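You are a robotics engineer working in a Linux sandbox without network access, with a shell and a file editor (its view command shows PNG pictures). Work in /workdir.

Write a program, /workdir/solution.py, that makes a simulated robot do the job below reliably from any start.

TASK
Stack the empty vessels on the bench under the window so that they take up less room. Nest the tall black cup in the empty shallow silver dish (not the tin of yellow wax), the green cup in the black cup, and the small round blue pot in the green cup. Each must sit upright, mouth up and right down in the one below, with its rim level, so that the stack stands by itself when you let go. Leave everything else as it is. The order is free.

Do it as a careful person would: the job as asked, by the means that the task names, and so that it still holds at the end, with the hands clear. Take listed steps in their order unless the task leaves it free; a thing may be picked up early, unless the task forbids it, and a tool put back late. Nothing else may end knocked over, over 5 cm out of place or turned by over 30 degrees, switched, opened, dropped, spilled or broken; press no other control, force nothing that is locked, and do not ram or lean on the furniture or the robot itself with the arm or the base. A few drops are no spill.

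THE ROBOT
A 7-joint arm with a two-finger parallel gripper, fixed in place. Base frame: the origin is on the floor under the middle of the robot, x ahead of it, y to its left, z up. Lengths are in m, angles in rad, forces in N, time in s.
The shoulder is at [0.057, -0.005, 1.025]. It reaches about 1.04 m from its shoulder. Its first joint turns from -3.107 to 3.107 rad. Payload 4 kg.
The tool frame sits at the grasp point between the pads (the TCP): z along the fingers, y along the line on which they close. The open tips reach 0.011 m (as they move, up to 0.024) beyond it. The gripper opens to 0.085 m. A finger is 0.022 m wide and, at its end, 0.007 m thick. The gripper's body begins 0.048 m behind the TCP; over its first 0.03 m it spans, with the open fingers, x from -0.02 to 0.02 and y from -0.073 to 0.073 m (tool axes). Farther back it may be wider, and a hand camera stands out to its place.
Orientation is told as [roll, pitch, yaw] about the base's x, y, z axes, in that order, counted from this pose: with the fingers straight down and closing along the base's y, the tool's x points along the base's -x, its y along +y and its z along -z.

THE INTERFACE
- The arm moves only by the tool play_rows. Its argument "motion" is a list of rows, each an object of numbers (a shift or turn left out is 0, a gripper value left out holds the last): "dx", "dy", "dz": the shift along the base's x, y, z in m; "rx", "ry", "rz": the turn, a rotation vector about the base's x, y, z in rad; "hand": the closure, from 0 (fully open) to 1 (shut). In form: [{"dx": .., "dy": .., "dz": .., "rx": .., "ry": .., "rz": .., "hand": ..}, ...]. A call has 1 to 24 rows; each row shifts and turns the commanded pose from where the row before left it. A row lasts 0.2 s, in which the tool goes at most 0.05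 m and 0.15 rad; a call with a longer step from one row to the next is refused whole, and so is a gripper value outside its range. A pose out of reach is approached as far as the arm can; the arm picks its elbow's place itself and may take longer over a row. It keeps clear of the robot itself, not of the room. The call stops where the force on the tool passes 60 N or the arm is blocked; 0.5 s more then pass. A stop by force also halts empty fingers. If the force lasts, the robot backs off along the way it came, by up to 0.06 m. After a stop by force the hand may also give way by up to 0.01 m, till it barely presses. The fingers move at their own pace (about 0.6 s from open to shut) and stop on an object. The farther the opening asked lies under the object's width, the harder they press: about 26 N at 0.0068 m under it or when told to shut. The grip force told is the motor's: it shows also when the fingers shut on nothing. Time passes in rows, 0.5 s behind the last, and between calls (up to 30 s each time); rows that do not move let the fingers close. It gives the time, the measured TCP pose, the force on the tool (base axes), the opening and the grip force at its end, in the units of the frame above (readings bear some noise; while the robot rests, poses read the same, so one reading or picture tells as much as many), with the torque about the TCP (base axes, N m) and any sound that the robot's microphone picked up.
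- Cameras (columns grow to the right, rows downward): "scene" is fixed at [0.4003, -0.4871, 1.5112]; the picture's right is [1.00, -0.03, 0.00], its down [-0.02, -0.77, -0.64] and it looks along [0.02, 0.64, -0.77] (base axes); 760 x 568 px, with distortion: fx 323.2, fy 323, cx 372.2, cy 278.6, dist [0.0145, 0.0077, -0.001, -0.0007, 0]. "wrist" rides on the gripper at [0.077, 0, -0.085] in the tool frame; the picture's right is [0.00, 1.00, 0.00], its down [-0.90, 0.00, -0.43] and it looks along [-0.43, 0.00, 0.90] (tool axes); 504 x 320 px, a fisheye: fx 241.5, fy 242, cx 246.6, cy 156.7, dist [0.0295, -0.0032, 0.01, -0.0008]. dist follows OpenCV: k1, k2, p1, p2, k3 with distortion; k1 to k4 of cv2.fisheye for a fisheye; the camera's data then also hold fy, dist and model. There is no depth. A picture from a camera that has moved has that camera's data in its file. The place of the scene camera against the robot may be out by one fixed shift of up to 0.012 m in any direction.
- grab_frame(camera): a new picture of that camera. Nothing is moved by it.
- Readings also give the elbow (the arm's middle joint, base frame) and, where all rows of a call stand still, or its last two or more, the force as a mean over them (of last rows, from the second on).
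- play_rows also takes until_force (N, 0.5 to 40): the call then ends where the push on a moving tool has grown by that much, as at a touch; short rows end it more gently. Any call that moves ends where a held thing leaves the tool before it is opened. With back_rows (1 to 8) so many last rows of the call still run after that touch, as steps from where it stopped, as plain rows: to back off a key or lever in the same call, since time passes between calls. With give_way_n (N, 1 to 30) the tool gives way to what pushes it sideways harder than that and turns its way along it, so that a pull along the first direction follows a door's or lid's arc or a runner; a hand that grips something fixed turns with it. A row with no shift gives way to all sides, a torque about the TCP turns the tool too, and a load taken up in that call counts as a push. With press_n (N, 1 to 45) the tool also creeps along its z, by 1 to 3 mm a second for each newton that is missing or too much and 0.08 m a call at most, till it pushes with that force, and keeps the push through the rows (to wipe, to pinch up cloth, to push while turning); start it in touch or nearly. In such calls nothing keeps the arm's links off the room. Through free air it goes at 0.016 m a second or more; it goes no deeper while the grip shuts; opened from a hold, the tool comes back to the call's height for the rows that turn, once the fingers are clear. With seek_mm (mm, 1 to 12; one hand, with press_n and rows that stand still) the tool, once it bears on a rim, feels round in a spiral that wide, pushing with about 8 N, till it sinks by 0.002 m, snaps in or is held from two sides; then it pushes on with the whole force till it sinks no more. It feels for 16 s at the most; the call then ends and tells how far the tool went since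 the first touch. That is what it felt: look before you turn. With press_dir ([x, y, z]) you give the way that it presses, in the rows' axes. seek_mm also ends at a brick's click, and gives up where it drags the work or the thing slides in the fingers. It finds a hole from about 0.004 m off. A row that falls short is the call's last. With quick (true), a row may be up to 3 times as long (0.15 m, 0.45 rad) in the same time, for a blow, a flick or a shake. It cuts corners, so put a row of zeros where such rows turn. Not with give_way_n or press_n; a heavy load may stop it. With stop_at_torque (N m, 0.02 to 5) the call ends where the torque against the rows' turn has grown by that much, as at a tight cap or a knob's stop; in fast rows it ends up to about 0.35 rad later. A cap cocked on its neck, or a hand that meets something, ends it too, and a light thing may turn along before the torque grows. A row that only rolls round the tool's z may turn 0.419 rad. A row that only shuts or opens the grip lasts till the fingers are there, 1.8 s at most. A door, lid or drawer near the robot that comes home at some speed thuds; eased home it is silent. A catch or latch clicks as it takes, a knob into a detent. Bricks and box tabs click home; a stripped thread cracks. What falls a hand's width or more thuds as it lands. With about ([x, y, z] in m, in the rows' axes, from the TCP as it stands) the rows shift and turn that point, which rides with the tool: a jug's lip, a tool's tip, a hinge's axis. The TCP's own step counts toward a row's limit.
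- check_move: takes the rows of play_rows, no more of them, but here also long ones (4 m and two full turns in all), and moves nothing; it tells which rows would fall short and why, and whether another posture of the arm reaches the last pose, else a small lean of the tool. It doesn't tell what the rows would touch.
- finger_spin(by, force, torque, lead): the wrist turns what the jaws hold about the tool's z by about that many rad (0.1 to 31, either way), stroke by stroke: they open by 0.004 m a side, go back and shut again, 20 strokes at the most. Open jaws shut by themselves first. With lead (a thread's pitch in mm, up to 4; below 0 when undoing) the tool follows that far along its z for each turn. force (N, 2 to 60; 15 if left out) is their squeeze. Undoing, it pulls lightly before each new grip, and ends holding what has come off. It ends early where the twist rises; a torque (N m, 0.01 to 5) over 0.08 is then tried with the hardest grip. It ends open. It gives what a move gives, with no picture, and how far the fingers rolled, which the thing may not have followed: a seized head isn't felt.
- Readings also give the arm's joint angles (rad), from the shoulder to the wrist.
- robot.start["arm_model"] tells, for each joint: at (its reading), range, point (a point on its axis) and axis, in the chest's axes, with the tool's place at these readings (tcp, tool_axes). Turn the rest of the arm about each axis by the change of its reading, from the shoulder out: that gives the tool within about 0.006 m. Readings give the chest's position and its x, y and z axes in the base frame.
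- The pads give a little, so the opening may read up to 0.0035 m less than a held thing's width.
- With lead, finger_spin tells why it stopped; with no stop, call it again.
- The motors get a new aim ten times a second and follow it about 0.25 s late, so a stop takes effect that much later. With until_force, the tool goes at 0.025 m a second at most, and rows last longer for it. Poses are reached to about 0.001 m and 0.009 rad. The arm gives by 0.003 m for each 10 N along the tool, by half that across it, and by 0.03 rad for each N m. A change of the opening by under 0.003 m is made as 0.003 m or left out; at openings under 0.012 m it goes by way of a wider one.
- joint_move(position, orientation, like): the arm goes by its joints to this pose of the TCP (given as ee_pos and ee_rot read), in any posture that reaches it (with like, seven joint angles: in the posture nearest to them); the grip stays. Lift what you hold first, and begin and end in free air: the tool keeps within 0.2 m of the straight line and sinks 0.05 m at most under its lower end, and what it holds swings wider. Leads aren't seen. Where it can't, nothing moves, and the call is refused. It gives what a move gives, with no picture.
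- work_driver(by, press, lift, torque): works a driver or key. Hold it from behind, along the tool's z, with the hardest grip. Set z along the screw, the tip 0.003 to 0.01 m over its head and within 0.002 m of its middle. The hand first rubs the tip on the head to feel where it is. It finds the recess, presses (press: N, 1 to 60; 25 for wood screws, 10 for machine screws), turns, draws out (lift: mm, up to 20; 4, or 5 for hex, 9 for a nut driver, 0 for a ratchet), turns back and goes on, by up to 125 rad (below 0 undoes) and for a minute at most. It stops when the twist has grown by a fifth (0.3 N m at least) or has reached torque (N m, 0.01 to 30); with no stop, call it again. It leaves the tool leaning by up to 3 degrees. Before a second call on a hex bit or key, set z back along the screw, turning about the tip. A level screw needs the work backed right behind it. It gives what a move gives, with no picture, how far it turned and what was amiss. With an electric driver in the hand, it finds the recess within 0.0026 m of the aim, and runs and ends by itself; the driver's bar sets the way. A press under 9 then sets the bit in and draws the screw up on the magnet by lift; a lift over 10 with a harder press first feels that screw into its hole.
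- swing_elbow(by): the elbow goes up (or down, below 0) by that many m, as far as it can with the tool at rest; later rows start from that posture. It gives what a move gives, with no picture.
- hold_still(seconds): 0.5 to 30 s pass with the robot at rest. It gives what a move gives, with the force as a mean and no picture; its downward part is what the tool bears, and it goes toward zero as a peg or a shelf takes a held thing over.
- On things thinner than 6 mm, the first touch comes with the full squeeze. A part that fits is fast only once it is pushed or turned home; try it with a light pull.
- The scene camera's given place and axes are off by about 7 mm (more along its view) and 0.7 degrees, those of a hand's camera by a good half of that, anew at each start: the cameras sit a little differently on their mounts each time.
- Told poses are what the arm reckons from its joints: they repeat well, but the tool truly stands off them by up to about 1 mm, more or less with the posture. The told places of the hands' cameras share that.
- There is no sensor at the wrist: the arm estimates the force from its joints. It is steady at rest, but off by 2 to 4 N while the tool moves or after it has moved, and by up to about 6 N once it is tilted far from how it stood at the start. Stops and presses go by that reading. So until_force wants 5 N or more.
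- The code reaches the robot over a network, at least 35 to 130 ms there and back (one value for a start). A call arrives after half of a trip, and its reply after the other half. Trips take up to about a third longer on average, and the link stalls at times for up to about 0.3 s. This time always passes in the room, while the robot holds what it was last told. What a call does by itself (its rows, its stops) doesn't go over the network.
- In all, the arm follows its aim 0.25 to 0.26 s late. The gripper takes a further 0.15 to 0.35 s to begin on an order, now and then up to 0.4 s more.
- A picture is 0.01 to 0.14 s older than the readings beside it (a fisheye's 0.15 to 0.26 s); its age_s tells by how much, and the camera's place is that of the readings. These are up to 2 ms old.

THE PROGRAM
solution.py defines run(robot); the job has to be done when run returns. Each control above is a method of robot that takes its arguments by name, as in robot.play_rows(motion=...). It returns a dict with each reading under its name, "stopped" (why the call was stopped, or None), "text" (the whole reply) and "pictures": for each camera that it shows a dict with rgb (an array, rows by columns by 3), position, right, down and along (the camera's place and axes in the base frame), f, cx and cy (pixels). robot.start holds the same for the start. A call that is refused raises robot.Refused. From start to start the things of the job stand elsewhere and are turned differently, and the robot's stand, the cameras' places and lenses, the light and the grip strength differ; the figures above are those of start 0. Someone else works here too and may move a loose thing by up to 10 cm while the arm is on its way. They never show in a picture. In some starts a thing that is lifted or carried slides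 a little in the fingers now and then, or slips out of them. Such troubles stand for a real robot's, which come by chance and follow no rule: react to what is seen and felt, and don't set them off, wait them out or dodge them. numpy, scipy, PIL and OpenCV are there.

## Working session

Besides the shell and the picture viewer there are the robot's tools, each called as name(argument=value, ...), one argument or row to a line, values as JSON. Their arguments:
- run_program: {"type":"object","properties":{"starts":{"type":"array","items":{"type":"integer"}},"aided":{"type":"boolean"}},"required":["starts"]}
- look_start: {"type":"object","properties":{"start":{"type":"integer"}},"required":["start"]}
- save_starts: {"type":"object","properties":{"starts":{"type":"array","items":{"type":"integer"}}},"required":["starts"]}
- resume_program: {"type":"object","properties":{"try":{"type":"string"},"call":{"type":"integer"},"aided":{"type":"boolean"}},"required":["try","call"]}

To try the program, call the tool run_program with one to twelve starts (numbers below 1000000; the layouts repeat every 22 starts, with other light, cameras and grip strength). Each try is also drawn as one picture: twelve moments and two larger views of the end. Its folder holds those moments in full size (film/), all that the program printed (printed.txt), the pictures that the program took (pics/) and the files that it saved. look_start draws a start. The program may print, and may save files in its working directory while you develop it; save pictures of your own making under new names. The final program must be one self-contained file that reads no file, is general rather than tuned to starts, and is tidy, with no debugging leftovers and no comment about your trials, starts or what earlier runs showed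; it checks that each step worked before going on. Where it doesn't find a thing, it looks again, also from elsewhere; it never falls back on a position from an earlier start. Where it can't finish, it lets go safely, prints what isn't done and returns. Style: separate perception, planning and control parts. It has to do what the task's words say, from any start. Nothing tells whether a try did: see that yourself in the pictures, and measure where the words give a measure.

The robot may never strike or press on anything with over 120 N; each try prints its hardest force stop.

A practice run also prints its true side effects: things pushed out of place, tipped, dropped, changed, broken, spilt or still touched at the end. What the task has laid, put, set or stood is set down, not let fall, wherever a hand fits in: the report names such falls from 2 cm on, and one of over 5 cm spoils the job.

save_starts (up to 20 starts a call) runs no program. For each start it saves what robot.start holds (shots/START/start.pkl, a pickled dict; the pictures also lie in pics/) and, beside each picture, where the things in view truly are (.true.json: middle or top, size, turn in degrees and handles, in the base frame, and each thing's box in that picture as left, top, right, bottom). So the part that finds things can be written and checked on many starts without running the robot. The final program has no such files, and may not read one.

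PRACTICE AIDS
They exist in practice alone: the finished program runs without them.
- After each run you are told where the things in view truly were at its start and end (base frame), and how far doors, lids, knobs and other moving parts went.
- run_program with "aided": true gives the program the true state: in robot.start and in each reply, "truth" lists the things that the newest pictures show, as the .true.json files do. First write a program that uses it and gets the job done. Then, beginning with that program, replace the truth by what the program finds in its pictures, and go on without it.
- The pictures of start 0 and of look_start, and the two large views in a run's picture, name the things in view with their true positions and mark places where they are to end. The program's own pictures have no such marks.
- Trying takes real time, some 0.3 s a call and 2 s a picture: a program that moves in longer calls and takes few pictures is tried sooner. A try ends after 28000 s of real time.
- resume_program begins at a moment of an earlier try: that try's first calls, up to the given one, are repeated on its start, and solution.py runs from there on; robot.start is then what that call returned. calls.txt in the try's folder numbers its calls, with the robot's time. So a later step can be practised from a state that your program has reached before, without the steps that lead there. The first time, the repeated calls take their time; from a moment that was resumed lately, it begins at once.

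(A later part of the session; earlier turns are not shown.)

run_program(
  starts=[44,45,46,47,48,49,50,51,52,53,54,55],
  aided=true,
)

```text
start 44: the program ran to its end; ended at 88 s after 70 calls; force stops 0; side effects: none; picture: runs/012_start44/film.png
truly, at the start (base frame, m): mixing cup middle [0.403, 0.228, 0.955], turned -121.0 degrees; hard oil dish middle [0.527, -0.022, 0.918], turned 0.0 degrees; plaster cup middle [0.412, -0.215, 0.945], turned -74.0 degrees; back box middle [0.375, -0.348, 0.923], turned -123.0 degrees; mixer paddle middle [0.63, 0.2, 1.172], turned to 0.0 degrees (shut 0.0, open 360.0); oil brush middle [0.64, -0.24, 0.908], turned -86.0 degrees
truly, at the end (base frame, m): mixing cup middle [0.529, -0.021, 0.959], turned -162.0 degrees; hard oil dish middle [0.529, -0.022, 0.918], turned 0.0 degrees; plaster cup middle [0.529, -0.021, 0.969], turned -59.0 degrees; back box middle [0.532, -0.022, 0.951], turned -83.0 degrees; mixer paddle middle [0.63, 0.2, 1.172], turned to 0.0 degrees (shut 0.0, open 360.0); filler mixer speed dial middle [0.72, 0.122, 0.98], turned to 0.0 degrees (shut 0.0, open 150.0); oil brush middle [0.64, -0.24, 0.908], turned -86.0 degrees
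truly, parts that move: mixer paddle turns from 0 (shut) to 360 (open) degrees: 0 at the start, 0 to 0 on the way, 0 at the end; filler mixer head slides from 0 (shut) to 170 (open) mm: 0 at the start, 0 to 0 on the way, 0 at the end; filler mixer speed dial turns from 0 (shut) to 150 (open) degrees: 0 at the start, 0 to 0 on the way, 0 at the end
Done: the black cup in the silver dish.
Done: the green cup in the black cup.
Done: the blue pot in the green cup.
t 87.7 pics 23

start 45: the program ran to its end; ended at 95 s after 89 calls; force stops 0; side effects: trowel tub tipped; picture: runs/012_start45/film.png
truly, at the start (base frame, m): mixing cup middle [0.31, 0.424, 0.955], turned -114.0 degrees; hard oil dish middle [0.247, 0.279, 0.918], turned -46.0 degrees; plaster cup middle [0.433, 0.127, 0.945], turned -121.0 degrees; back box middle [0.585, -0.018, 0.923], turned -47.0 degrees; mixer paddle middle [0.198, 0.622, 1.172], turned to 0.0 degrees (shut 0.0, open 360.0); filler mixer head middle [0.219, 0.643, 1.394], slid to 0.0 (shut 0.0, open 0.17); oil brush middle [0.516, 0.318, 0.908], turned -41.0 degrees; filler mixer speed dial middle [0.317, 0.631, 0.98], turned to 0.0 degrees (shut 0.0, open 150.0)
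truly, at the end (base frame, m): mixing cup middle [0.248, 0.279, 0.959], turned -109.0 degrees; hard oil dish middle [0.248, 0.279, 0.918], turned -47.0 degrees; plaster cup middle [0.356, 0.116, 0.947], turned -84.0 degrees; back box middle [0.585, -0.018, 0.923], turned -47.0 degrees; oil brush middle [0.516, 0.318, 0.908], turned -41.0 degrees; wax sponge middle [0.672, 0.163, 0.916]
truly, parts that move: mixer paddle turns from 0 (shut) to 360 (open) degrees: 0 at the start, 0 to 0 on the way, 0 at the end; filler mixer head slides from 0 (shut) to 170 (open) mm: 0 at the start, 0 to 0 on the way, 0 at the end; filler mixer speed dial turns from 0 (shut) to 150 (open) degrees: 0 at the start, 0 to 0 on the way, 0 at the end; glass cleaner spray trigger turns from 0 (shut) to 20 (open) degrees: -0 at the start, -0 to -0 on the way, -0 at the end
Trying again: the fingers missed the black cup.
Trying again: stopped in row 5: the held thing left the tool; the commanded pose is now the measured one.
Stopping: can't make out the green cup.
Done: the black cup in the silver dish.
Not done: the green cup in the black cup.
Not done: the blue pot in the green cup.
t 95.2 pics 33

start 46: the program ran to its end; ended at 90 s after 67 calls; force stops 0; side effects: none; picture: runs/012_start46/film.png
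truly, at the start (base frame, m): mixing cup middle [0.359, 0.295, 0.955], turned 42.0 degrees; hard oil dish middle [0.467, 0.404, 0.918], turned -31.0 degrees; plaster cup middle [0.67, 0.116, 0.945], turned 40.0 degrees; back box middle [0.689, -0.028, 0.923], turned 105.0 degrees
truly, at the end (base frame, m): mixing cup middle [0.468, 0.402, 0.959], turned 44.0 degrees; hard oil dish middle [0.467, 0.405, 0.918], turned -31.0 degrees; plaster cup middle [0.468, 0.402, 0.969], turned 70.0 degrees; back box middle [0.467, 0.404, 0.95], turned 141.0 degrees; mixer paddle middle [0.339, 0.622, 1.172], turned to 0.0 degrees (shut 0.0, open 360.0); oil brush middle [0.658, 0.318, 0.908], turned -41.0 degrees
truly, parts that move: mixer paddle turns from 0 (shut) to 360 (open) degrees: 0 at the start, 0 to 0 on the way, 0 at the end; filler mixer speed dial turns from 0 (shut) to 150 (open) degrees: 0 at the start, 0 to 0 on the way, 0 at the end; filler mixer head slides from 0 (shut) to 170 (open) mm: 0 at the start, 0 to 0 on the way, 0 at the end; glass cleaner spray trigger turns from 0 (shut) to 20 (open) degrees: -0 at the start, -0 to -0 on the way, -0 at the end
Done: the black cup in the silver dish.
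Done: the green cup in the black cup.
Done: the blue pot in the green cup.
t 90.2 pics 21

start 47: the program ran to its end; ended at 108 s after 89 calls; force stops 0; side effects: trowel tub tipped; picture: runs/012_start47/film.png
truly, at the start (base frame, m): mixing cup middle [0.421, 0.371, 0.955], turned 135.0 degrees; hard oil dish middle [0.384, 0.112, 0.918], turned 8.0 degrees; plaster cup middle [0.432, -0.053, 0.945], turned -73.0 degrees; back box middle [0.379, -0.276, 0.923], turned -153.0 degrees; mixer paddle middle [0.63, 0.3, 1.172], turned to 0.0 degrees (shut 0.0, open 360.0); filler mixer head middle [0.659, 0.3, 1.394], slid to 0.0 (shut 0.0, open 0.17)
truly, at the end (base frame, m): mixing cup middle [0.383, 0.11, 0.959], turned 108.0 degrees; hard oil dish middle [0.385, 0.112, 0.918], turned 8.0 degrees; plaster cup middle [-0.137, 1.206, 0.047], turned -104.0 degrees; back box middle [0.379, -0.276, 0.923], turned -153.0 degrees; oil brush middle [0.64, -0.14, 0.908], turned -86.0 degrees
truly, parts that move: mixer paddle turns from 0 (shut) to 360 (open) degrees: 0 at the start, 0 to 0 on the way, 0 at the end; filler mixer head slides from 0 (shut) to 170 (open) mm: 0 at the start, 0 to 0 on the way, 0 at the end; filler mixer speed dial turns from 0 (shut) to 150 (open) degrees: 0 at the start, 0 to 0 on the way, 0 at the end; paint shaker stop button slides from 0 (shut) to 3 (open) mm: -0 at the start, -0 to -0 on the way, -0 at the end; paint shaker timer dial turns from 0 (shut) to 120 (open) degrees: 0 at the start, 0 to 0 on the way, 0 at the end; paint shaker start button slides from 0 (shut) to 3 (open) mm: -0 at the start, -0 to -0 on the way, -0 at the end; glass cleaner spray trigger turns from 0 (shut) to 20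 (open) degrees: -0 at the start, -0 to -0 on the way, -0 at the end
Trying again: the fingers missed the green cup.
Trying again: stopped in row 6: the held thing left the tool; the commanded pose is now the measured one.
Stopping: can't make out the green cup.
Done: the black cup in the silver dish.
Not done: the green cup in the black cup.
Not done: the blue pot in the green cup.
t 107.9 pics 33

start 48: the program ran to its end; ended at 98 s after 69 calls; force stops 0; side effects: none; picture: runs/012_start48/film.png
truly, at the start (base frame, m): mixing cup middle [0.061, 0.641, 0.955], turned 131.0 degrees; hard oil dish middle [0.354, 0.329, 0.918], turned 165.0 degrees; plaster cup middle [0.503, 0.243, 0.945], turned -47.0 degrees; back box middle [0.576, 0.071, 0.923], turned 60.0 degrees; mixer paddle middle [0.339, 0.622, 1.172], turned to 0.0 degrees (shut 0.0, open 360.0); filler mixer head middle [0.36, 0.643, 1.394], slid to 0.0 (shut 0.0, open 0.17)
truly, at the end (base frame, m): mixing cup middle [0.353, 0.327, 0.959], turned 99.0 degrees; hard oil dish middle [0.355, 0.328, 0.918], turned 166.0 degrees; plaster cup middle [0.353, 0.327, 0.969], turned -30.0 degrees; back box middle [0.358, 0.329, 0.951], turned 102.0 degrees; mixer paddle middle [0.339, 0.622, 1.172], turned to 0.0 degrees (shut 0.0, open 360.0); oil brush middle [0.658, 0.318, 0.908], turned -41.0 degrees
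truly, parts that move: mixer paddle turns from 0 (shut) to 360 (open) degrees: 0 at the start, 0 to 0 on the way, 0 at the end; filler mixer head slides from 0 (shut) to 170 (open) mm: 0 at the start, 0 to 0 on the way, 0 at the end; filler mixer speed dial turns from 0 (shut) to 150 (open) degrees: 0 at the start, 0 to 0 on the way, 0 at the end; paint shaker timer dial turns from 0 (shut) to 120 (open) degrees: 0 at the start, 0 to 0 on the way, 0 at the end; paint shaker door turns from 0 (shut) to 110 (open) degrees: 0 at the start, 0 to 0 on the way, 0 at the end; paint shaker stop button slides from 0 (shut) to 3 (open) mm: -0 at the start, -0 to -0 on the way, -0 at the end; paint shaker start button slides from 0 (shut) to 3 (open) mm: -0 at the start, -0 to -0 on the way, -0 at the end; glass cleaner spray trigger turns from 0 (shut) to 20 (open) degrees: -0 at the start, -0 to -0 on the way, -0 at the end
Done: the black cup in the silver dish.
Done: the green cup in the black cup.
Done: the blue pot in the green cup.
t 97.9 pics 22

start 49: the program ran to its end; ended at 103 s after 75 calls; force stops 0; side effects: none; picture: runs/012_start49/film.png
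truly, at the start (base frame, m): mixing cup middle [0.406, 0.197, 0.955], turned -31.0 degrees; hard oil dish middle [0.611, 0.111, 0.918], turned -6.0 degrees; plaster cup middle [0.475, -0.105, 0.945], turned 24.0 degrees; back box middle [0.438, -0.387, 0.923], turned -19.0 degrees; mixer paddle middle [0.63, 0.3, 1.172], turned to 0.0 degrees (shut 0.0, open 360.0); filler mixer head middle [0.659, 0.3, 1.394], slid to 0.0 (shut 0.0, open 0.17); filler mixer speed dial middle [0.72, 0.222, 0.98], turned to 0.0 degrees (shut 0.0, open 150.0)
truly, at the end (base frame, m): mixing cup middle [0.61, 0.109, 0.959], turned -42.0 degrees; hard oil dish middle [0.611, 0.111, 0.918], turned -7.0 degrees; plaster cup middle [0.61, 0.11, 0.969], turned 61.0 degrees; back box middle [0.613, 0.108, 0.951], turned 54.0 degrees; mixer paddle middle [0.63, 0.3, 1.172], turned to 0.0 degrees (shut 0.0, open 360.0); oil brush middle [0.64, -0.14, 0.908], turned -86.0 degrees; filler mixer speed dial middle [0.72, 0.222, 0.98], turned to 0.0 degrees (shut 0.0, open 150.0)
truly, parts that move: mixer paddle turns from 0 (shut) to 360 (open) degrees: 0 at the start, 0 to 0 on the way, 0 at the end; filler mixer head slides from 0 (shut) to 170 (open) mm: 0 at the start, 0 to 0 on the way, 0 at the end; filler mixer speed dial turns from 0 (shut) to 150 (open) degrees: 0 at the start, 0 to 0 on the way, 0 at the end; glass cleaner spray trigger turns from 0 (shut) to 20 (open) degrees: -0 at the start, -0 to -0 on the way, -0 at the end
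Trying again: the blue pot was moved.
Done: the black cup in the silver dish.
Done: the green cup in the black cup.
Done: the blue pot in the green cup.
t 103.3 pics 24

start 50: the program ran to its end; ended at 90 s after 67 calls; force stops 0; side effects: none; picture: runs/012_start50/film.png
truly, at the start (base frame, m): mixing cup middle [0.295, 0.394, 0.955], turned -36.0 degrees; hard oil dish middle [0.439, 0.467, 0.918], turned 98.0 degrees; plaster cup middle [0.407, 0.277, 0.945], turned -135.0 degrees; back box middle [0.63, 0.097, 0.923], turned 129.0 degrees; mixer paddle middle [0.269, 0.622, 1.172], turned to 0.0 degrees (shut 0.0, open 360.0); filler mixer head middle [0.289, 0.643, 1.394], slid to 0.0 (shut 0.0, open 0.17); filler mixer speed dial middle [0.387, 0.631, 0.98], turned to 0.0 degrees (shut 0.0, open 150.0)
truly, at the end (base frame, m): mixing cup middle [0.438, 0.465, 0.959], turned -53.0 degrees; hard oil dish middle [0.44, 0.468, 0.918], turned 99.0 degrees; plaster cup middle [0.438, 0.466, 0.969], turned -130.0 degrees; back box middle [0.441, 0.467, 0.951], turned 157.0 degrees; oil brush middle [0.587, 0.318, 0.908], turned -41.0 degrees; mixer paddle middle [0.269, 0.622, 1.172], turned to 0.0 degrees (shut 0.0, open 360.0); filler mixer speed dial middle [0.387, 0.631, 0.98], turned to 0.0 degrees (shut 0.0, open 150.0)
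truly, parts that move: mixer paddle turns from 0 (shut) to 360 (open) degrees: 0 at the start, 0 to 0 on the way, 0 at the end; filler mixer head slides from 0 (shut) to 170 (open) mm: 0 at the start, 0 to 0 on the way, 0 at the end; filler mixer speed dial turns from 0 (shut) to 150 (open) degrees: 0 at the start, 0 to 0 on the way, 0 at the end; glass cleaner spray trigger turns from 0 (shut) to 20 (open) degrees: -0 at the start, -0 to -0 on the way, -0 at the end
Done: the black cup in the silver dish.
Done: the green cup in the black cup.
Done: the blue pot in the green cup.
t 89.9 pics 21

start 51: the program ran to its end; ended at 99 s after 73 calls; force stops 0; side effects: none; picture: runs/012_start51/film.png
truly, at the start (base frame, m): mixing cup middle [0.375, 0.405, 0.955], turned 110.0 degrees; hard oil dish middle [0.371, 0.023, 0.918], turned -172.0 degrees; plaster cup middle [0.343, -0.259, 0.945], turned 110.0 degrees; back box middle [0.39, -0.418, 0.923], turned -94.0 degrees; mixer paddle middle [0.58, 0.25, 1.172], turned to 0.0 degrees (shut 0.0, open 360.0); filler mixer head middle [0.609, 0.25, 1.394], slid to 0.0 (shut 0.0, open 0.17); filler mixer speed dial middle [0.67, 0.172, 0.98], turned to 0.0 degrees (shut 0.0, open 150.0); oil brush middle [0.59, -0.19, 0.908], turned -86.0 degrees
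truly, at the end (base frame, m): mixing cup middle [0.368, 0.021, 0.959], turned 58.0 degrees; hard oil dish middle [0.371, 0.022, 0.918], turned -172.0 degrees; plaster cup middle [0.368, 0.02, 0.979], turned 154.0 degrees; back box middle [0.369, 0.023, 0.96], turned -65.0 degrees; mixer paddle middle [0.58, 0.25, 1.172], turned to 0.0 degrees (shut 0.0, open 360.0); filler mixer speed dial middle [0.67, 0.172, 0.98], turned to 0.0 degrees (shut 0.0, open 150.0); oil brush middle [0.59, -0.19, 0.908], turned -86.0 degrees; open wax tin middle [0.75, -0.09, 0.914], turned -90.0 degrees; filler mixer head middle [0.609, 0.25, 1.394], slid to 0.0 (shut 0.0, open 0.17)
truly, parts that move: mixer paddle turns from 0 (shut) to 360 (open) degrees: 0 at the start, 0 to 0 on the way, 0 at the end; filler mixer head slides from 0 (shut) to 170 (open) mm: 0 at the start, 0 to 0 on the way, 0 at the end; filler mixer speed dial turns from 0 (shut) to 150 (open) degrees: 0 at the start, 0 to 0 on the way, 0 at the end; paint shaker timer dial turns from 0 (shut) to 120 (open) degrees: 0 at the start, 0 to 0 on the way, 0 at the end; paint shaker stop button slides from 0 (shut) to 3 (open) mm: -0 at the start, -0 to -0 on the way, -0 at the end; paint shaker start button slides from 0 (shut) to 3 (open) mm: -0 at the start, -0 to -0 on the way, -0 at the end; glass cleaner spray trigger turns from 0 (shut) to 20 (open) degrees: -0 at the start, -0 to -0 on the way, -0 at the end
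Done: the black cup in the silver dish.
Done: the green cup in the black cup.
Done: the blue pot in the green cup.
t 99.1 pics 24

start 52: the program ran to its end; ended at 95 s after 69 calls; force stops 0; side effects: none; picture: runs/012_start52/film.png
truly, at the start (base frame, m): mixing cup middle [0.403, 0.197, 0.955], turned 100.0 degrees; hard oil dish middle [0.565, 0.023, 0.918], turned 96.0 degrees; plaster cup middle [0.483, -0.12, 0.945], turned -7.0 degrees; back box middle [0.474, -0.308, 0.923], turned -129.0 degrees; mixer paddle middle [0.63, 0.25, 1.172], turned to 0.0 degrees (shut 0.0, open 360.0); filler mixer head middle [0.659, 0.25, 1.394], slid to 0.0 (shut 0.0, open 0.17); filler mixer speed dial middle [0.72, 0.172, 0.98], turned to 0.0 degrees (shut 0.0, open 150.0)
truly, at the end (base frame, m): mixing cup middle [0.565, 0.021, 0.959], turned 72.0 degrees; hard oil dish middle [0.566, 0.023, 0.918], turned 97.0 degrees; plaster cup middle [0.565, 0.022, 0.981], turned 7.0 degrees; back box middle [0.565, 0.021, 0.963], turned -98.0 degrees; mixer paddle middle [0.63, 0.25, 1.172], turned to 0.0 degrees (shut 0.0, open 360.0); oil brush middle [0.64, -0.19, 0.908], turned -86.0 degrees; filler mixer speed dial middle [0.72, 0.172, 0.98], turned to 0.0 degrees (shut 0.0, open 150.0)
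truly, parts that move: mixer paddle turns from 0 (shut) to 360 (open) degrees: 0 at the start, 0 to 0 on the way, 0 at the end; filler mixer head slides from 0 (shut) to 170 (open) mm: 0 at the start, 0 to 0 on the way, 0 at the end; filler mixer speed dial turns from 0 (shut) to 150 (open) degrees: 0 at the start, 0 to 0 on the way, 0 at the end; glass cleaner spray trigger turns from 0 (shut) to 20 (open) degrees: -0 at the start, -0 to -0 on the way, -0 at the end
Done: the black cup in the silver dish.
Done: the green cup in the black cup.
Done: the blue pot in the green cup.
t 95.0 pics 22

start 53: the program ran to its end; ended at 89 s after 70 calls; force stops 0; side effects: none; picture: runs/012_start53/film.png
truly, at the start (base frame, m): mixing cup middle [0.487, 0.433, 0.955], turned -52.0 degrees; hard oil dish middle [0.356, 0.108, 0.918], turned 17.0 degrees; plaster cup middle [0.463, -0.099, 0.945], turned 175.0 degrees; back box middle [0.357, -0.343, 0.923], turned 62.0 degrees; oil brush middle [0.59, -0.19, 0.908], turned -86.0 degrees; wax sponge middle [0.59, -0.41, 0.916]
truly, at the end (base frame, m): mixing cup middle [0.355, 0.108, 0.959], turned -30.0 degrees; hard oil dish middle [0.357, 0.108, 0.918], turned 17.0 degrees; plaster cup middle [0.356, 0.109, 0.969], turned -159.0 degrees; back box middle [0.357, 0.111, 0.951], turned 124.0 degrees; mixer paddle middle [0.58, 0.25, 1.172], turned to 0.0 degrees (shut 0.0, open 360.0); filler mixer speed dial middle [0.67, 0.172, 0.98], turned to 0.0 degrees (shut 0.0, open 150.0); filler mixer head middle [0.609, 0.25, 1.394], slid to 0.0 (shut 0.0, open 0.17); oil brush middle [0.59, -0.19, 0.908], turned -86.0 degrees
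truly, parts that move: mixer paddle turns from 0 (shut) to 360 (open) degrees: 0 at the start, 0 to 0 on the way, 0 at the end; filler mixer head slides from 0 (shut) to 170 (open) mm: 0 at the start, 0 to 0 on the way, 0 at the end; filler mixer speed dial turns from 0 (shut) to 150 (open) degrees: 0 at the start, 0 to 0 on the way, 0 at the end; paint shaker timer dial turns from 0 (shut) to 120 (open) degrees: 0 at the start, 0 to 0 on the way, 0 at the end; paint shaker stop button slides from 0 (shut) to 3 (open) mm: -0 at the start, -0 to -0 on the way, -0 at the end; paint shaker start button slides from 0 (shut) to 3 (open) mm: -0 at the start, -0 to -0 on the way, -0 at the end; paint shaker door turns from 0 (shut) to 110 (open) degrees: 0 at the start, 0 to 0 on the way, 0 at the end; glass cleaner spray trigger turns from 0 (shut) to 20 (open) degrees: -0 at the start, -0 to -0 on the way, -0 at the end
Done: the black cup in the silver dish.
Done: the green cup in the black cup.
Done: the blue pot in the green cup.
t 88.9 pics 23

start 54: the program ran to its end; ended at 150 s after 113 calls; force stops 0; side effects: none; picture: runs/012_start54/film.png
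truly, at the start (base frame, m): mixing cup middle [0.301, 0.399, 0.955], turned -160.0 degrees; hard oil dish middle [0.392, 0.247, 0.918], turned 17.0 degrees; plaster cup middle [0.469, 0.115, 0.945], turned -122.0 degrees; back box middle [0.542, -0.086, 0.923], turned 158.0 degrees; mixer paddle middle [0.233, 0.587, 1.172], turned to 0.0 degrees (shut 0.0, open 360.0); filler mixer head middle [0.254, 0.608, 1.394], slid to 0.0 (shut 0.0, open 0.17); filler mixer speed dial middle [0.352, 0.595, 0.98], turned to 0.0 degrees (shut 0.0, open 150.0)
truly, at the end (base frame, m): mixing cup middle [0.391, 0.246, 0.959], turned -178.0 degrees; hard oil dish middle [0.393, 0.248, 0.918], turned 17.0 degrees; plaster cup middle [0.391, 0.246, 0.969], turned -101.0 degrees; back box middle [0.391, 0.248, 0.951], turned 145.0 degrees; oil brush middle [0.552, 0.283, 0.908], turned -41.0 degrees; mixer paddle middle [0.233, 0.587, 1.172], turned to 0.0 degrees (shut 0.0, open 360.0); filler mixer speed dial middle [0.352, 0.595, 0.98], turned to 0.0 degrees (shut 0.0, open 150.0); wax sponge middle [0.707, 0.127, 0.916]
truly, parts that move: mixer paddle turns from 0 (shut) to 360 (open) degrees: 0 at the start, 0 to 0 on the way, 0 at the end; filler mixer head slides from 0 (shut) to 170 (open) mm: 0 at the start, 0 to 0 on the way, 0 at the end; filler mixer speed dial turns from 0 (shut) to 150 (open) degrees: 0 at the start, 0 to 0 on the way, 0 at the end; glass cleaner spray trigger turns from 0 (shut) to 20 (open) degrees: -0 at the start, -0 to -0 on the way, -0 at the end
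Trying again: the black cup does not go into the silver dish.
Trying again: the fingers missed the blue pot.
Done: the black cup in the silver dish.
Done: the green cup in the black cup.
Done: the blue pot in the green cup.
t 149.5 pics 33

start 55: the program ran to its end; ended at 177 s after 138 calls; force stops 0; side effects: none; picture: runs/012_start55/film.png
truly, at the start (base frame, m): mixing cup middle [0.355, 0.257, 0.955], turned -95.0 degrees; hard oil dish middle [0.487, 0.051, 0.918], turned -109.0 degrees; plaster cup middle [0.425, -0.217, 0.945], turned 83.0 degrees; back box middle [0.363, -0.424, 0.923], turned -80.0 degrees
truly, at the end (base frame, m): mixing cup middle [0.495, 0.052, 0.959], turned -128.0 degrees; hard oil dish middle [0.493, 0.051, 0.918], turned -109.0 degrees; plaster cup middle [0.494, 0.053, 0.981], turned 117.0 degrees; back box middle [0.363, -0.424, 0.923], turned -80.0 degrees
truly, parts that move: mixer paddle turns from 0 (shut) to 360 (open) degrees: 0 at the start, 0 to 0 on the way, 0 at the end; filler mixer speed dial turns from 0 (shut) to 150 (open) degrees: 0 at the start, 0 to 0 on the way, 0 at the end; glass cleaner spray trigger turns from 0 (shut) to 20 (open) degrees: -0 at the start, -0 to -0 on the way, -0 at the end
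Trying again: the green cup does not go into the black cup.
Stopping: can't make out the black cup.
Done: the black cup in the silver dish.
Not done: the green cup in the black cup.
Not done: the blue pot in the green cup.
t 176.8 pics 51
```

```bash
cd /workdir && ev(){ grep -v "^  pic" runs/$1/events.txt | sed 's/F=.*q=\[.*\]//' | cut -c1-170; }; echo 45; ev 012_start45 | sed -n '/^pick \[.green/,/^let_go/p' | head -16; echo 47; ev 012_start47 | sed -n '/^pick \[.green/,/^survey/p' | head -40; tail -5 runs/012_start47/calls.txt | cut -c1-200
```

```text
45
pick ['green'] truth silver[0.248 0.279 0.936]/0 black[0.248 0.279 1.014]/0 green[0.433 0.127 0.99 ]/0 blue[ 0.585 -0.018  0.946]/0
  play_rows t=55.0 p=[0.3799, 0.1243, 1.0481] r=[-0.103, 0.0, 1.682] gap=0.0299 gf=0.0  
    spot_rim green [0.4331 0.1287 0.99  ] 0.90  (0.13,){} err=[0.1 1.7 0. ] tilt=0
    fit_rim green [0.4334 0.128  0.9908] 0.00 106 (){} err=[0.4 1.  0.8] tilt=0
  play_rows t=56.0 p=[0.381, 0.1219, 1.0263] r=[-0.103, 0.0, 1.682] gap=0.0299 gf=0.0  
  play_rows t=57.7 p=[0.3833, 0.1226, 0.9981] r=[-0.103, 0.0, 1.682] gap=0.0299 gf=0.1  
  play_rows t=59.1 p=[0.3836, 0.1225, 0.9984] r=[-0.105, 0.0, 1.682] gap=0.0053 gf=38.2  
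  play_rows t=60.1 p=[0.3833, 0.1232, 1.0196] r=[-0.089, 0.004, 1.682] gap=0.0053 gf=39.0  
    spot_rim green [0.4329 0.1307 1.0104] 0.81  (0.014,){'least_shown': 0.4, 'by_colour': False} err=[-0.1  2.7 -0.6] tilt=1
    fit_rim green [0.4333 0.1299 1.0112] 0.00 67 (){} err=[0.3 1.9 0.2] tilt=1
    fit_rim green [0.4326 0.1296 1.012 ] 0.01 67 (){'unknowns': 5} err=[-0.4  1.6  1. ] tilt=1
place ['black'] truth silver[0.248 0.279 0.936]/0 black[0.248 0.279 1.014]/0 green[0.433 0.128 1.011]/1 blue[ 0.585 -0.018  0.946]/0
  play_rows t=61.7 p=[0.3783, 0.1269, 1.132] r=[-0.096, 0.004, 1.691] gap=0.0 gf=32.8  stopped in row 5: the held thing left the tool; the commanded pose is 
recover [] truth silver[0.248 0.279 0.936]/0 black[0.248 0.279 1.014]/0 green[0.356 0.116 0.992]/84 blue[ 0.585 -0.018  0.946]/0
let_go [] truth silver[0.248 0.279 0.936]/0 black[0.248 0.279 1.014]/0 green[0.356 0.116 0.992]/84 blue[ 0.585 -0.018  0.946]/0
47
pick ['green'] truth silver[0.385 0.112 0.936]/0 black[0.383 0.11  1.014]/0 green[ 0.432 -0.053  0.99 ]/0 blue[ 0.379 -0.276  0.946]/0
  play_rows t=54.1 p=[0.3761, -0.0321, 1.0482] r=[-0.101, 0.007, 1.222] gap=0.03 gf=0.1  
    spot_rim green [ 0.4279 -0.0512  0.99  ] 0.92  (0.13,){} err=[-12.1  50.8   0. ] tilt=0
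    fit_rim green [ 0.428  -0.0517  0.9892] 0.00 116 (){} err=[-12.   50.3  -0.8] tilt=0
  play_rows t=55.1 p=[0.3785, -0.0335, 1.0257] r=[-0.107, 0.0, 1.222] gap=0.03 gf=0.0  
  play_rows t=56.8 p=[0.381, -0.034, 0.9987] r=[-0.097, -0.005, 1.213] gap=0.03 gf=0.1  
  play_rows t=58.0 p=[0.381, -0.034, 0.9999] r=[-0.1, -0.005, 1.213] gap=0.0 gf=31.4  
recover [] truth silver[0.385 0.112 0.936]/0 black[0.383 0.11  1.014]/0 green[ 0.441 -0.109  0.99 ]/0 blue[ 0.379 -0.276  0.946]/0
  play_rows t=59.3 p=[0.381, -0.034, 0.9998] r=[-0.1, -0.005, 1.213] gap=0.03 gf=0.0  
  play_rows t=60.9 p=[0.3818, -0.0338, 1.0792] r=[-0.095, 0.002, 1.213] gap=0.03 gf=0.0  
inspect ['green'] truth silver[0.385 0.112 0.936]/0 black[0.383 0.11  1.014]/0 green[ 0.441 -0.109  0.99 ]/0 blue[ 0.379 -0.276  0.946]/0
  play_rows t=61.9 p=[0.381, -0.0348, 1.1004] r=[-0.098, 0.0, 1.215] gap=0.03 gf=0.0  
    spot_rim green [ 0.436  -0.1077  0.99  ] 0.95  (0.13,){} err=[-5.   1.3  0. ] tilt=0
    fit_rim green [ 0.4375 -0.1073  0.9884] 0.00 141 (){} err=[-3.5  1.7 -1.6] tilt=0
  play_rows t=63.2 p=[0.3937, -0.0834, 1.0998] r=[-0.1, 0.002, 1.08] gap=0.03 gf=0.1  
    spot_rim green [ 0.4375 -0.1053  0.99  ] 0.94  (0.13,){} err=[-3.5  3.7  0. ] tilt=0
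    fit_rim green [ 0.4373 -0.1065  0.9892] 0.00 119 (){} err=[-3.7  2.5 -0.8] tilt=0
pick ['green'] truth silver[0.385 0.112 0.936]/0 black[0.383 0.11  1.014]/0 green[ 0.441 -0.109  0.99 ]/0 blue[ 0.379 -0.276  0.946]/0
  play_rows t=64.4 p=[0.3882, -0.0803, 1.0481] r=[-0.099, 0.0, 1.082] gap=0.03 gf=0.1  
    spot_rim green [ 0.4373 -0.1065  0.99  ] 0.93  (0.13,){} err=[-3.7  2.5  0. ] tilt=0
    fit_rim green [ 0.4375 -0.1063  0.99  ] 0.00 114 (){} err=[-3.5  2.7  0. ] tilt=0
  play_rows t=65.5 p=[0.3916, -0.082, 1.0256] r=[-0.098, 0.0, 1.082] gap=0.03 gf=0.0  
  play_rows t=67.2 p=[0.3935, -0.0826, 0.9988] r=[-0.1, 0.0, 1.082] gap=0.03 gf=0.1  
  play_rows t=68.6 p=[0.3938, -0.0829, 0.9997] r=[-0.11, -0.002, 1.082] gap=0.0048 gf=35.8  
  play_rows t=69.7 p=[0.3927, -0.0826, 1.0187] r=[-0.093, 0.002, 1.083] gap=0.0048 gf=36.0  
    spot_rim green [ 0.4323 -0.1019  1.0082] 0.87  (0.014,){'least_shown': 0.4, 'by_colour': False} err=[-4.7  4.1  0.2] tilt=1
    fit_rim green [ 0.4352 -0.1037  1.0062] 0.00 75 (){} err=[-1.8  2.3 -1.8] tilt=1
    fit_rim green [ 0.4335 -0.1036  1.0086] 0.02 76 (){'unknowns': 5} err=[-3.5  2.4  0.6] tilt=1
place ['black'] truth silver[0.385 0.112 0.936]/0 black[0.383 0.11  1.014]/0 green[ 0.437 -0.106  1.008]/1 blue[ 0.379 -0.276  0.946]/0
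  play_rows t=71.6 p=[0.3849, -0.0587, 1.1397] r=[-0.101, 0.0, 1.138] gap=0.0 gf=31.5  stopped in row 6: the held thing left the tool; the commanded pose is 
recover [] truth silver[0.385 0.112 0.936]/0 black[0.383 0.11  1.014]/0 green[0.241 0.024 0.68 ]/121 blue[ 0.379 -0.276  0.946]/0
let_go [] truth silver[0.385 0.112 0.936]/0 black[0.383 0.11  1.014]/0 green[0.241 0.024 0.68 ]/121 blue[ 0.379 -0.276  0.946]/0
  play_rows t=72.8 p=[0.3849, -0.0586, 1.1396] r=[-0.099, 0.0, 1.138] gap=0.0149 gf=0.1  
  play_rows t=73.9 p=[0.3846, -0.0585, 1.1698] r=[-0.101, 0.0, 1.138] gap=0.0149 gf=0.1  
  hold_still t=75.6 p=[0.3847, -0.0586, 1.1697] r=[-0.099, 0.0, 1.138] gap=0.0149 gf=0.0  
inspect ['green'] truth silver[0.385 0.112 0.936]/0 black[0.383 0.11  1.014]/0 green[-0.137  1.206  0.092]/84 blue[ 0.379 -0.276  0.946]/0
  play_rows t=76.7 p=[0.3831, -0.0572, 1.1001] r=[-0.103, 0.006, 1.147] gap=0.03 gf=0.0  
    spot_rim green [ 0.4286 -0.2075  0.99  ] -0.00  (0.13,){} err=[  565.6 -1413.5   898. ] tilt=84
survey [] truth silver[0.385 0.112 0.936]/0 black[0.383 0.11  1.014]/0 green[-0.137  1.206  0.092]/84 blue[ 0.379 -0.276  0.946]/0
85 104.8 s play_rows
86 104.9 s grab_frame
87 106.2 s play_rows
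88 107.0 s play_rows
89 107.9 s play_rows
```

```bash
cd /workdir && ev(){ grep -v "^  pic" runs/$1/events.txt | sed 's/q=\[.*\]//' | cut -c1-170; }; echo 55; ev 012_start55 | sed -n '/^pick \[.green/,/^survey/p' | head -60
```

```text
55
pick ['green'] truth silver[0.488 0.051 0.936]/0 black[0.487 0.052 1.014]/0 green[ 0.425 -0.217  0.99 ]/0 blue[ 0.363 -0.424  0.946]/0
  play_rows t=43.5 p=[0.3879, -0.1832, 1.0485] r=[-0.101, 0.01, 0.817] gap=0.03 gf=0.0 F=[-0.1, 1.5, -0.4]  
    spot_rim green [ 0.4258 -0.2224  0.99  ] 0.88  (0.13,){} err=[ 0.8 -5.4  0. ] tilt=0
    fit_rim green [ 0.4274 -0.2222  0.992 ] 0.00 104 (){} err=[ 2.4 -5.2  2. ] tilt=0
  play_rows t=44.4 p=[0.3908, -0.1864, 1.0248] r=[-0.094, 0.0, 0.808] gap=0.03 gf=0.0 F=[-0.6, 0.7, -0.1]  
  play_rows t=46.0 p=[0.3905, -0.1876, 0.9993] r=[-0.101, 0.0, 0.808] gap=0.03 gf=0.1 F=[0.3, 0.5, 1.2]  
  play_rows t=47.2 p=[0.3905, -0.1875, 0.9991] r=[-0.102, 0.0, 0.81] gap=0.0052 gf=40.5 F=[0.0, 1.2, 0.5]  
  play_rows t=48.2 p=[0.3909, -0.1881, 1.0195] r=[-0.101, 0.0, 0.817] gap=0.0052 gf=40.8 F=[0.9, 2.0, -1.5]  
    spot_rim green [ 0.4281 -0.2285  1.0103] 0.86  (0.014,){'least_shown': 0.4, 'by_colour': False} err=[ 1.1 -6.5 -0.7] tilt=1
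    fit_rim green [ 0.4271 -0.2267  1.0135] 0.00 73 (){} err=[ 0.1 -4.7  2.5] tilt=1
    fit_rim green [ 0.4271 -0.2267  1.0135] 0.00 74 (){'unknowns': 5} err=[ 0.1 -4.7  2.5] tilt=1
place ['black'] truth silver[0.488 0.051 0.936]/0 black[0.487 0.052 1.014]/0 green[ 0.427 -0.222  1.011]/1 blue[ 0.363 -0.424  0.946]/0
  play_rows t=51.9 p=[0.4398, 0.0597, 1.1292] r=[-0.099, -0.007, 1.463] gap=0.0052 gf=41.2 F=[2.3, 0.7, -0.2]  
    spot_rim green [0.4899 0.0507 1.1231] 0.93  (0.014,){'least_shown': 0.4, 'by_colour': False} err=[ 0.9 -4.3  2.1] tilt=1
    fit_rim green [0.4935 0.0509 1.1219] 0.00 73 (){} err=[ 4.5 -4.1  0.9] tilt=1
    fit_rim green [0.4952 0.0513 1.1203] 0.03 77 (){'unknowns': 5} err=[ 6.2 -3.7 -0.7] tilt=1
    spot_rim black [0.493  0.0493 1.012 ] 0.88  (0.012,){'least_shown': 0.3, 'by_colour': False} err=[ 6.  -2.7 -2. ] tilt=0
    fit_rim black [0.4914 0.0497 1.012 ] 0.00 59 (){'unknowns': 2} err=[ 4.4 -2.3 -2. ] tilt=0
  play_rows t=52.9 p=[0.4387, 0.0579, 1.13] r=[-0.101, 0.005, 1.469] gap=0.0052 gf=40.4 F=[0.4, 1.7, -0.7]  
  play_rows t=57.6 p=[0.4383, 0.0577, 1.0389] r=[-0.101, -0.002, 1.47] gap=0.0052 gf=40.2 F=[0.7, 0.1, 1.8]  stopped in row 13: the force on the tool changed by as much a
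let_go [] truth silver[0.489 0.051 0.936]/0 black[0.488 0.052 1.014]/0 green[0.488 0.053 1.03 ]/1 blue[ 0.363 -0.424  0.946]/0
  play_rows t=59.0 p=[0.4383, 0.0577, 1.0389] r=[-0.101, -0.002, 1.47] gap=0.0148 gf=0.1 F=[1.0, 0.3, 1.0]  
  play_rows t=60.6 p=[0.4386, 0.0577, 1.1033] r=[-0.103, -0.004, 1.47] gap=0.0148 gf=0.1 F=[0.4, 0.3, -1.9]  
inspect ['green'] truth silver[0.489 0.051 0.936]/0 black[0.488 0.052 1.014]/0 green[0.487 0.053 1.026]/1 blue[ 0.363 -0.424  0.946]/0
  play_rows t=61.9 p=[0.4418, 0.0554, 1.1225] r=[-0.096, 0.004, 1.47] gap=0.03 gf=0.1 F=[0.3, 0.4, -1.1]  
    spot_rim green [0.4977 0.054  1.013 ] 0.87  (0.13,){} err=[ 10.7   1.  -13. ] tilt=1
    spot_rim green [0.5037 0.052  0.99  ] 0.72  (0.13,){} err=[ 16.7  -1.  -36. ] tilt=1
    fit_rim green [0.4906 0.0503 1.0266] 0.00 100 (){} err=[ 3.6 -2.7  0.6] tilt=1
    fit_rim green [0.4896 0.0502 1.0234] 0.13 103 (){'unknowns': 5} err=[ 2.6 -2.8 -2.6] tilt=1
pick ['green'] truth silver[0.489 0.051 0.936]/0 black[0.488 0.052 1.014]/0 green[0.487 0.053 1.026]/1 blue[ 0.363 -0.424  0.946]/0
  play_rows t=63.1 p=[0.4363, 0.0557, 1.0851] r=[-0.101, -0.002, 1.47] gap=0.03 gf=0.2 F=[1.1, 1.5, 0.1]  
    spot_rim green [0.4926 0.0483 1.0266] 0.94  (0.13,){} err=[ 5.6 -4.7  0.6] tilt=1
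    spot_rim green [0.4986 0.0583 0.99  ] 0.69  (0.13,){} err=[ 11.6   5.3 -36. ] tilt=1
    fit_rim green [0.491  0.0503 1.0266] 0.00 97 (){} err=[ 4.  -2.7  0.6] tilt=1
  play_rows t=64.1 p=[0.4378, 0.0557, 1.0627] r=[-0.101, -0.002, 1.47] gap=0.03 gf=0.1 F=[-1.2, 0.8, 0.6]  
  play_rows t=65.7 p=[0.4418, 0.0554, 1.0348] r=[-0.096, 0.005, 1.461] gap=0.03 gf=0.0 F=[0.2, -0.2, 1.0]  
  play_rows t=71.3 p=[0.4417, 0.0557, 1.0349] r=[-0.094, 0.005, 1.461] gap=0.0092 gf=42.5 F=[1.4, 0.4, -0.4]  
  play_rows t=72.3 p=[0.4417, 0.0557, 1.0554] r=[-0.105, 0.004, 1.47] gap=0.0092 gf=42.6 F=[0.7, 1.1, -1.2]  
    spot_rim green [0.4992 0.0488 1.0476] 0.93  (0.014,){'least_shown': 0.4, 'by_colour': False} err=[ 5.2 -3.2 -0.4] tilt=1
    fit_rim green [0.4966 0.0477 1.0512] 0.00 69 (){} err=[ 2.6 -4.3  3.2] tilt=1
    fit_rim green [0.5012 0.0501 1.0456] 0.07 74 (){'unknowns': 5} err=[ 7.2 -1.9 -2.4] tilt=1
place ['black'] truth silver[0.493 0.051 0.936]/0 black[0.494 0.051 1.037]/1 green[0.494 0.052 1.048]/1 blue[ 0.363 -0.424  0.946]/0
  play_rows t=73.9 p=[0.4361, 0.0577, 1.1285] r=[-0.105, -0.004, 1.469] gap=0.0092 gf=43.0 F=[0.9, 0.4, -2.0]  
    spot_rim green [0.489  0.0497 1.1243] 0.93  (0.014,){'least_shown': 0.4, 'by_colour': False} err=[ 1.  -4.3  2.3] tilt=1
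    fit_rim green [0.491  0.0501 1.1243] 0.00 69 (){} err=[ 3.  -3.9  2.3] tilt=1
    fit_rim green [0.4961 0.0526 1.1183] 0.07 75 (){'unknowns': 5} err=[ 8.1 -1.4 -3.7] tilt=1
    spot_rim black [0.4987 0.057  1.012 ] 0.70  (0.012,){'least_shown': 0.3, 'by_colour': False} err=[  9.7   3.  -98. ] tilt=1
    fit_rim black [0.4995 0.0574 1.012 ] 0.00 39 (){'unknowns': 2} err=[ 10.5   3.4 -98. ] tilt=1
  play_rows t=74.9 p=[0.4455, 0.0652, 1.1283] r=[-0.093, 0.003, 1.468] gap=0.0092 gf=42.3 F=[0.2, 2.2, -1.5]  
  play_rows t=78.5 p=[0.4451, 0.0647, 1.0647] r=[-0.098, -0.005, 1.468] gap=0.0092 gf=42.8 F=[1.0, -0.3, 0.7]  stopped in row 10: the force on the tool changed by as much
  play_rows t=80.1 p=[0.4442, 0.0655, 1.1288] r=[-0.101, 0.002, 1.468] gap=0.0092 gf=42.7 F=[0.4, 0.2, -4.0]  
  play_rows t=81.0 p=[0.4449, 0.0647, 1.1276] r=[-0.098, 0.002, 1.476] gap=0.0092 gf=42.4 F=[-0.7, 0.0, -1.8]  
    spot_rim green [0.4978 0.0575 1.1231] 0.94  (0.014,){'least_shown': 0.4, 'by_colour': False} err=[ 0.8 -3.5  2.1] tilt=1
    fit_rim green [0.4998 0.0571 1.1231] 0.00 71 (){} err=[ 2.8 -3.9  2.1] tilt=1
    fit_rim green [0.5012 0.0574 1.1219] 0.02 75 (){'unknowns': 5} err=[ 4.2 -3.6  0.9] tilt=1
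    spot_rim black [0.5085 0.0624 1.012 ] 0.65  (0.012,){'least_shown': 0.3, 'by_colour': False} err=[ 11.5   1.4 -97. ] tilt=0
    fit_rim black [0.5075 0.0638 1.012 ] 0.00 38 (){'unknowns': 2} err=[ 10.5   2.8 -97. ] tilt=0
  play_rows t=82.0 p=[0.4523, 0.0713, 1.1281] r=[-0.101, -0.005, 1.485] gap=0.0092 gf=42.5 F=[0.1, -0.2, -1.1]  
  play_rows t=85.6 p=[0.4525, 0.0704, 1.0652] r=[-0.103, 0.002, 1.485] gap=0.0092 gf=42.2 F=[-0.3, -0.4, 1.5]  stopped in row 10: the force on the tool changed by as much
  play_rows t=87.2 p=[0.4528, 0.0715, 1.1271] r=[-0.099, 0.002, 1.477] gap=0.0092 gf=42.7 F=[3.1, 0.8, -2.1]  
```

```bash
cd /workdir && grep -n " 5[5-9]\.\| 6[01]\." runs/012_start45/calls.txt; grep " 6[5-9]\.\| 7[01]\." runs/012_start47/calls.txt; grep " 5[5-9]\.\| 6[0-2]\." runs/011_start2/calls.txt; head -3 runs/011_start2/calls.txt; for r in 009_start18 009_start20; do grep -B6 -A3 "left the tool" runs/$r/printed.txt | cut -c1-150| head -24; done
```

```text
46:46 55.0 s play_rows
47:47 55.2 s grab_frame
48:48 56.0 s play_rows
49:49 57.7 s play_rows
50:50 59.1 s play_rows
51:51 60.1 s play_rows
52:52 60.2 s grab_frame
53:53 61.7 s play_rows
50 65.5 s play_rows
51 67.2 s play_rows
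52 68.6 s play_rows
53 69.7 s play_rows
54 69.8 s grab_frame
55 71.6 s play_rows
51 55.6 s play_rows
52 57.2 s play_rows
53 58.7 s play_rows
54 59.7 s play_rows
55 59.8 s grab_frame
56 62.9 s play_rows
1 0.1 s grab_frame
2 2.0 s play_rows
3 5.0 s play_rows
   down t 21.6 mixing cup rel [ -1.2 -47.1  64.2] tilt 0 foot 0.904 gap 0.0032 31.1 stopped in row 7: the force on the tool changed by as much as was 
   rel t 22.9 mixing cup rel [ -1.3 -47.2  64.1] tilt 0 foot 0.904 gap 0.0147 0.2  []
     mixing cup [0.527, 0.037, 0.959] 0 -105.0 [0.904, 1.014]
     hard oil dish [0.526, 0.036, 0.918] 0 63.0 [0.9, 0.936]
   shut t 33.3 plaster cup rel [ -0.6 -44.3  60.4] tilt 0 foot 0.9 gap 0.0032 31.9  []
   lift t 34.3 plaster cup rel [  0.2 -44.   60.6] tilt 0 foot 0.92 gap 0.0032 30.6  []
   up t 35.6 plaster cup rel [  0.2 -27.  158.1] tilt 0 foot 0.901 gap 0.0 29.4 stopped in row 4: the held thing left the tool; the commanded pose is 
clock: 35.6
ee_pos: [0.5112, -0.1675, 1.1016]
ee_rot: [-0.101, 0.002, 0.885]
--
grasp_force: 29.4
joint angles: [-0.213, 0.332, 0.183, 1.283, -0.028, 1.435, -1.871]
elbow: [0.1941, -0.034, 1.4221]
joints allow a turn about the tool's z of: [1.222, -5.76]
chest position: [-0.0, 0.0, 1.0247]
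chest axes: [[1.0, 0.0, 0.0], [0.0, 1.0, 0.0], [0.0, 0.0, 1.0]]
stopped in row 4: the held thing left the tool; the commanded pose is now the measured one
LOST plaster cup {'name': 'plaster cup', 'centre': [0.544, -0.195, 0.947], 'size': [0.104, 0.101, 0.09], 'yaw': 50.0, 'tilt': 0, 'foot_top_z': [0.901,
{'name': 'plaster cup', 'centre': [0.544, -0.195, 0.945], 'size': [0.104, 0.101, 0.09], 'yaw': 50.0, 'tilt': 0, 'foot_top_z': [0.9, 0.99]}
   shut t 46.1 plaster cup rel [ -0.1 -44.3  61.5] tilt 0 foot 0.9 gap 0.0044 32.9  []
   lift t 47.1 plaster cup rel [  0.5 -43.8  61.6] tilt 1 foot 0.918 gap 0.0044 32.8  []
   up t 48.6 plaster cup rel [ -3.6 -13.4 167.8] tilt 0 foot 0.9 gap 0.0 29.1 stopped in row 4: the held thing left the tool; the commanded pose is  [
clock: 48.6
elbow: [0.06, -0.0061, 1.446]
out of reach, approached as far as the arm can: row 1
chest position: [-0.0, -0.0001, 1.025]
chest axes: [[1.0, 0.0, 0.0], [0.0, 1.0, 0.0], [0.0, 0.0, 1.0]]
   shut t 13.3 mixing cup rel [ 1.8 47.6 63.9] tilt 0 foot 0.9 gap 0.0049 37.2  []
   lift t 14.2 mixing cup rel [ 1.8 34.5 74.7] tilt 13 foot 0.896 gap 0.0079 1.2  []
   up t 15.7 mixing cup rel [  2.5 -20.7 162.9] tilt 0 foot 0.9 gap 0.0 29.9 stopped in row 3: the held thing left the tool; the commanded pose is  []
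clock: 15.7
ee_pos: [0.1188, 0.5247, 1.1191]
ee_rot: [0.094, -0.002, 0.244]
--
grasp_force: 29.9
joint angles: [1.138, 0.524, -0.597, 1.011, 0.272, 1.588, 1.749]
elbow: [0.1528, 0.185, 1.391]
joints allow a turn about the tool's z of: [5.061, -1.571]
chest position: [-0.0, -0.0001, 1.025]
chest axes: [[1.0, 0.0, 0.0], [0.0, 1.0, 0.0], [0.0, 0.0, 1.0]]
stopped in row 3: the held thing left the tool; the commanded pose is now the measured one
LOST mixing cup {'name': 'mixing cup', 'centre': [0.118, 0.519, 0.955], 'size': [0.11, 0.107, 0.11], 'yaw': -67.0, 'tilt': 0, 'foot_top_z': [0.9, 1.01
{'name': 'mixing cup', 'centre': [0.118, 0.519, 0.955], 'size': [0.11, 0.107, 0.11], 'yaw': -67.0, 'tilt': 0, 'foot_top_z': [0.9, 1.01]}
   shut t 26.4 mixing cup rel [ 0.7 47.4 62.3] tilt 0 foot 0.9 gap 0.0052 37.8  []
```

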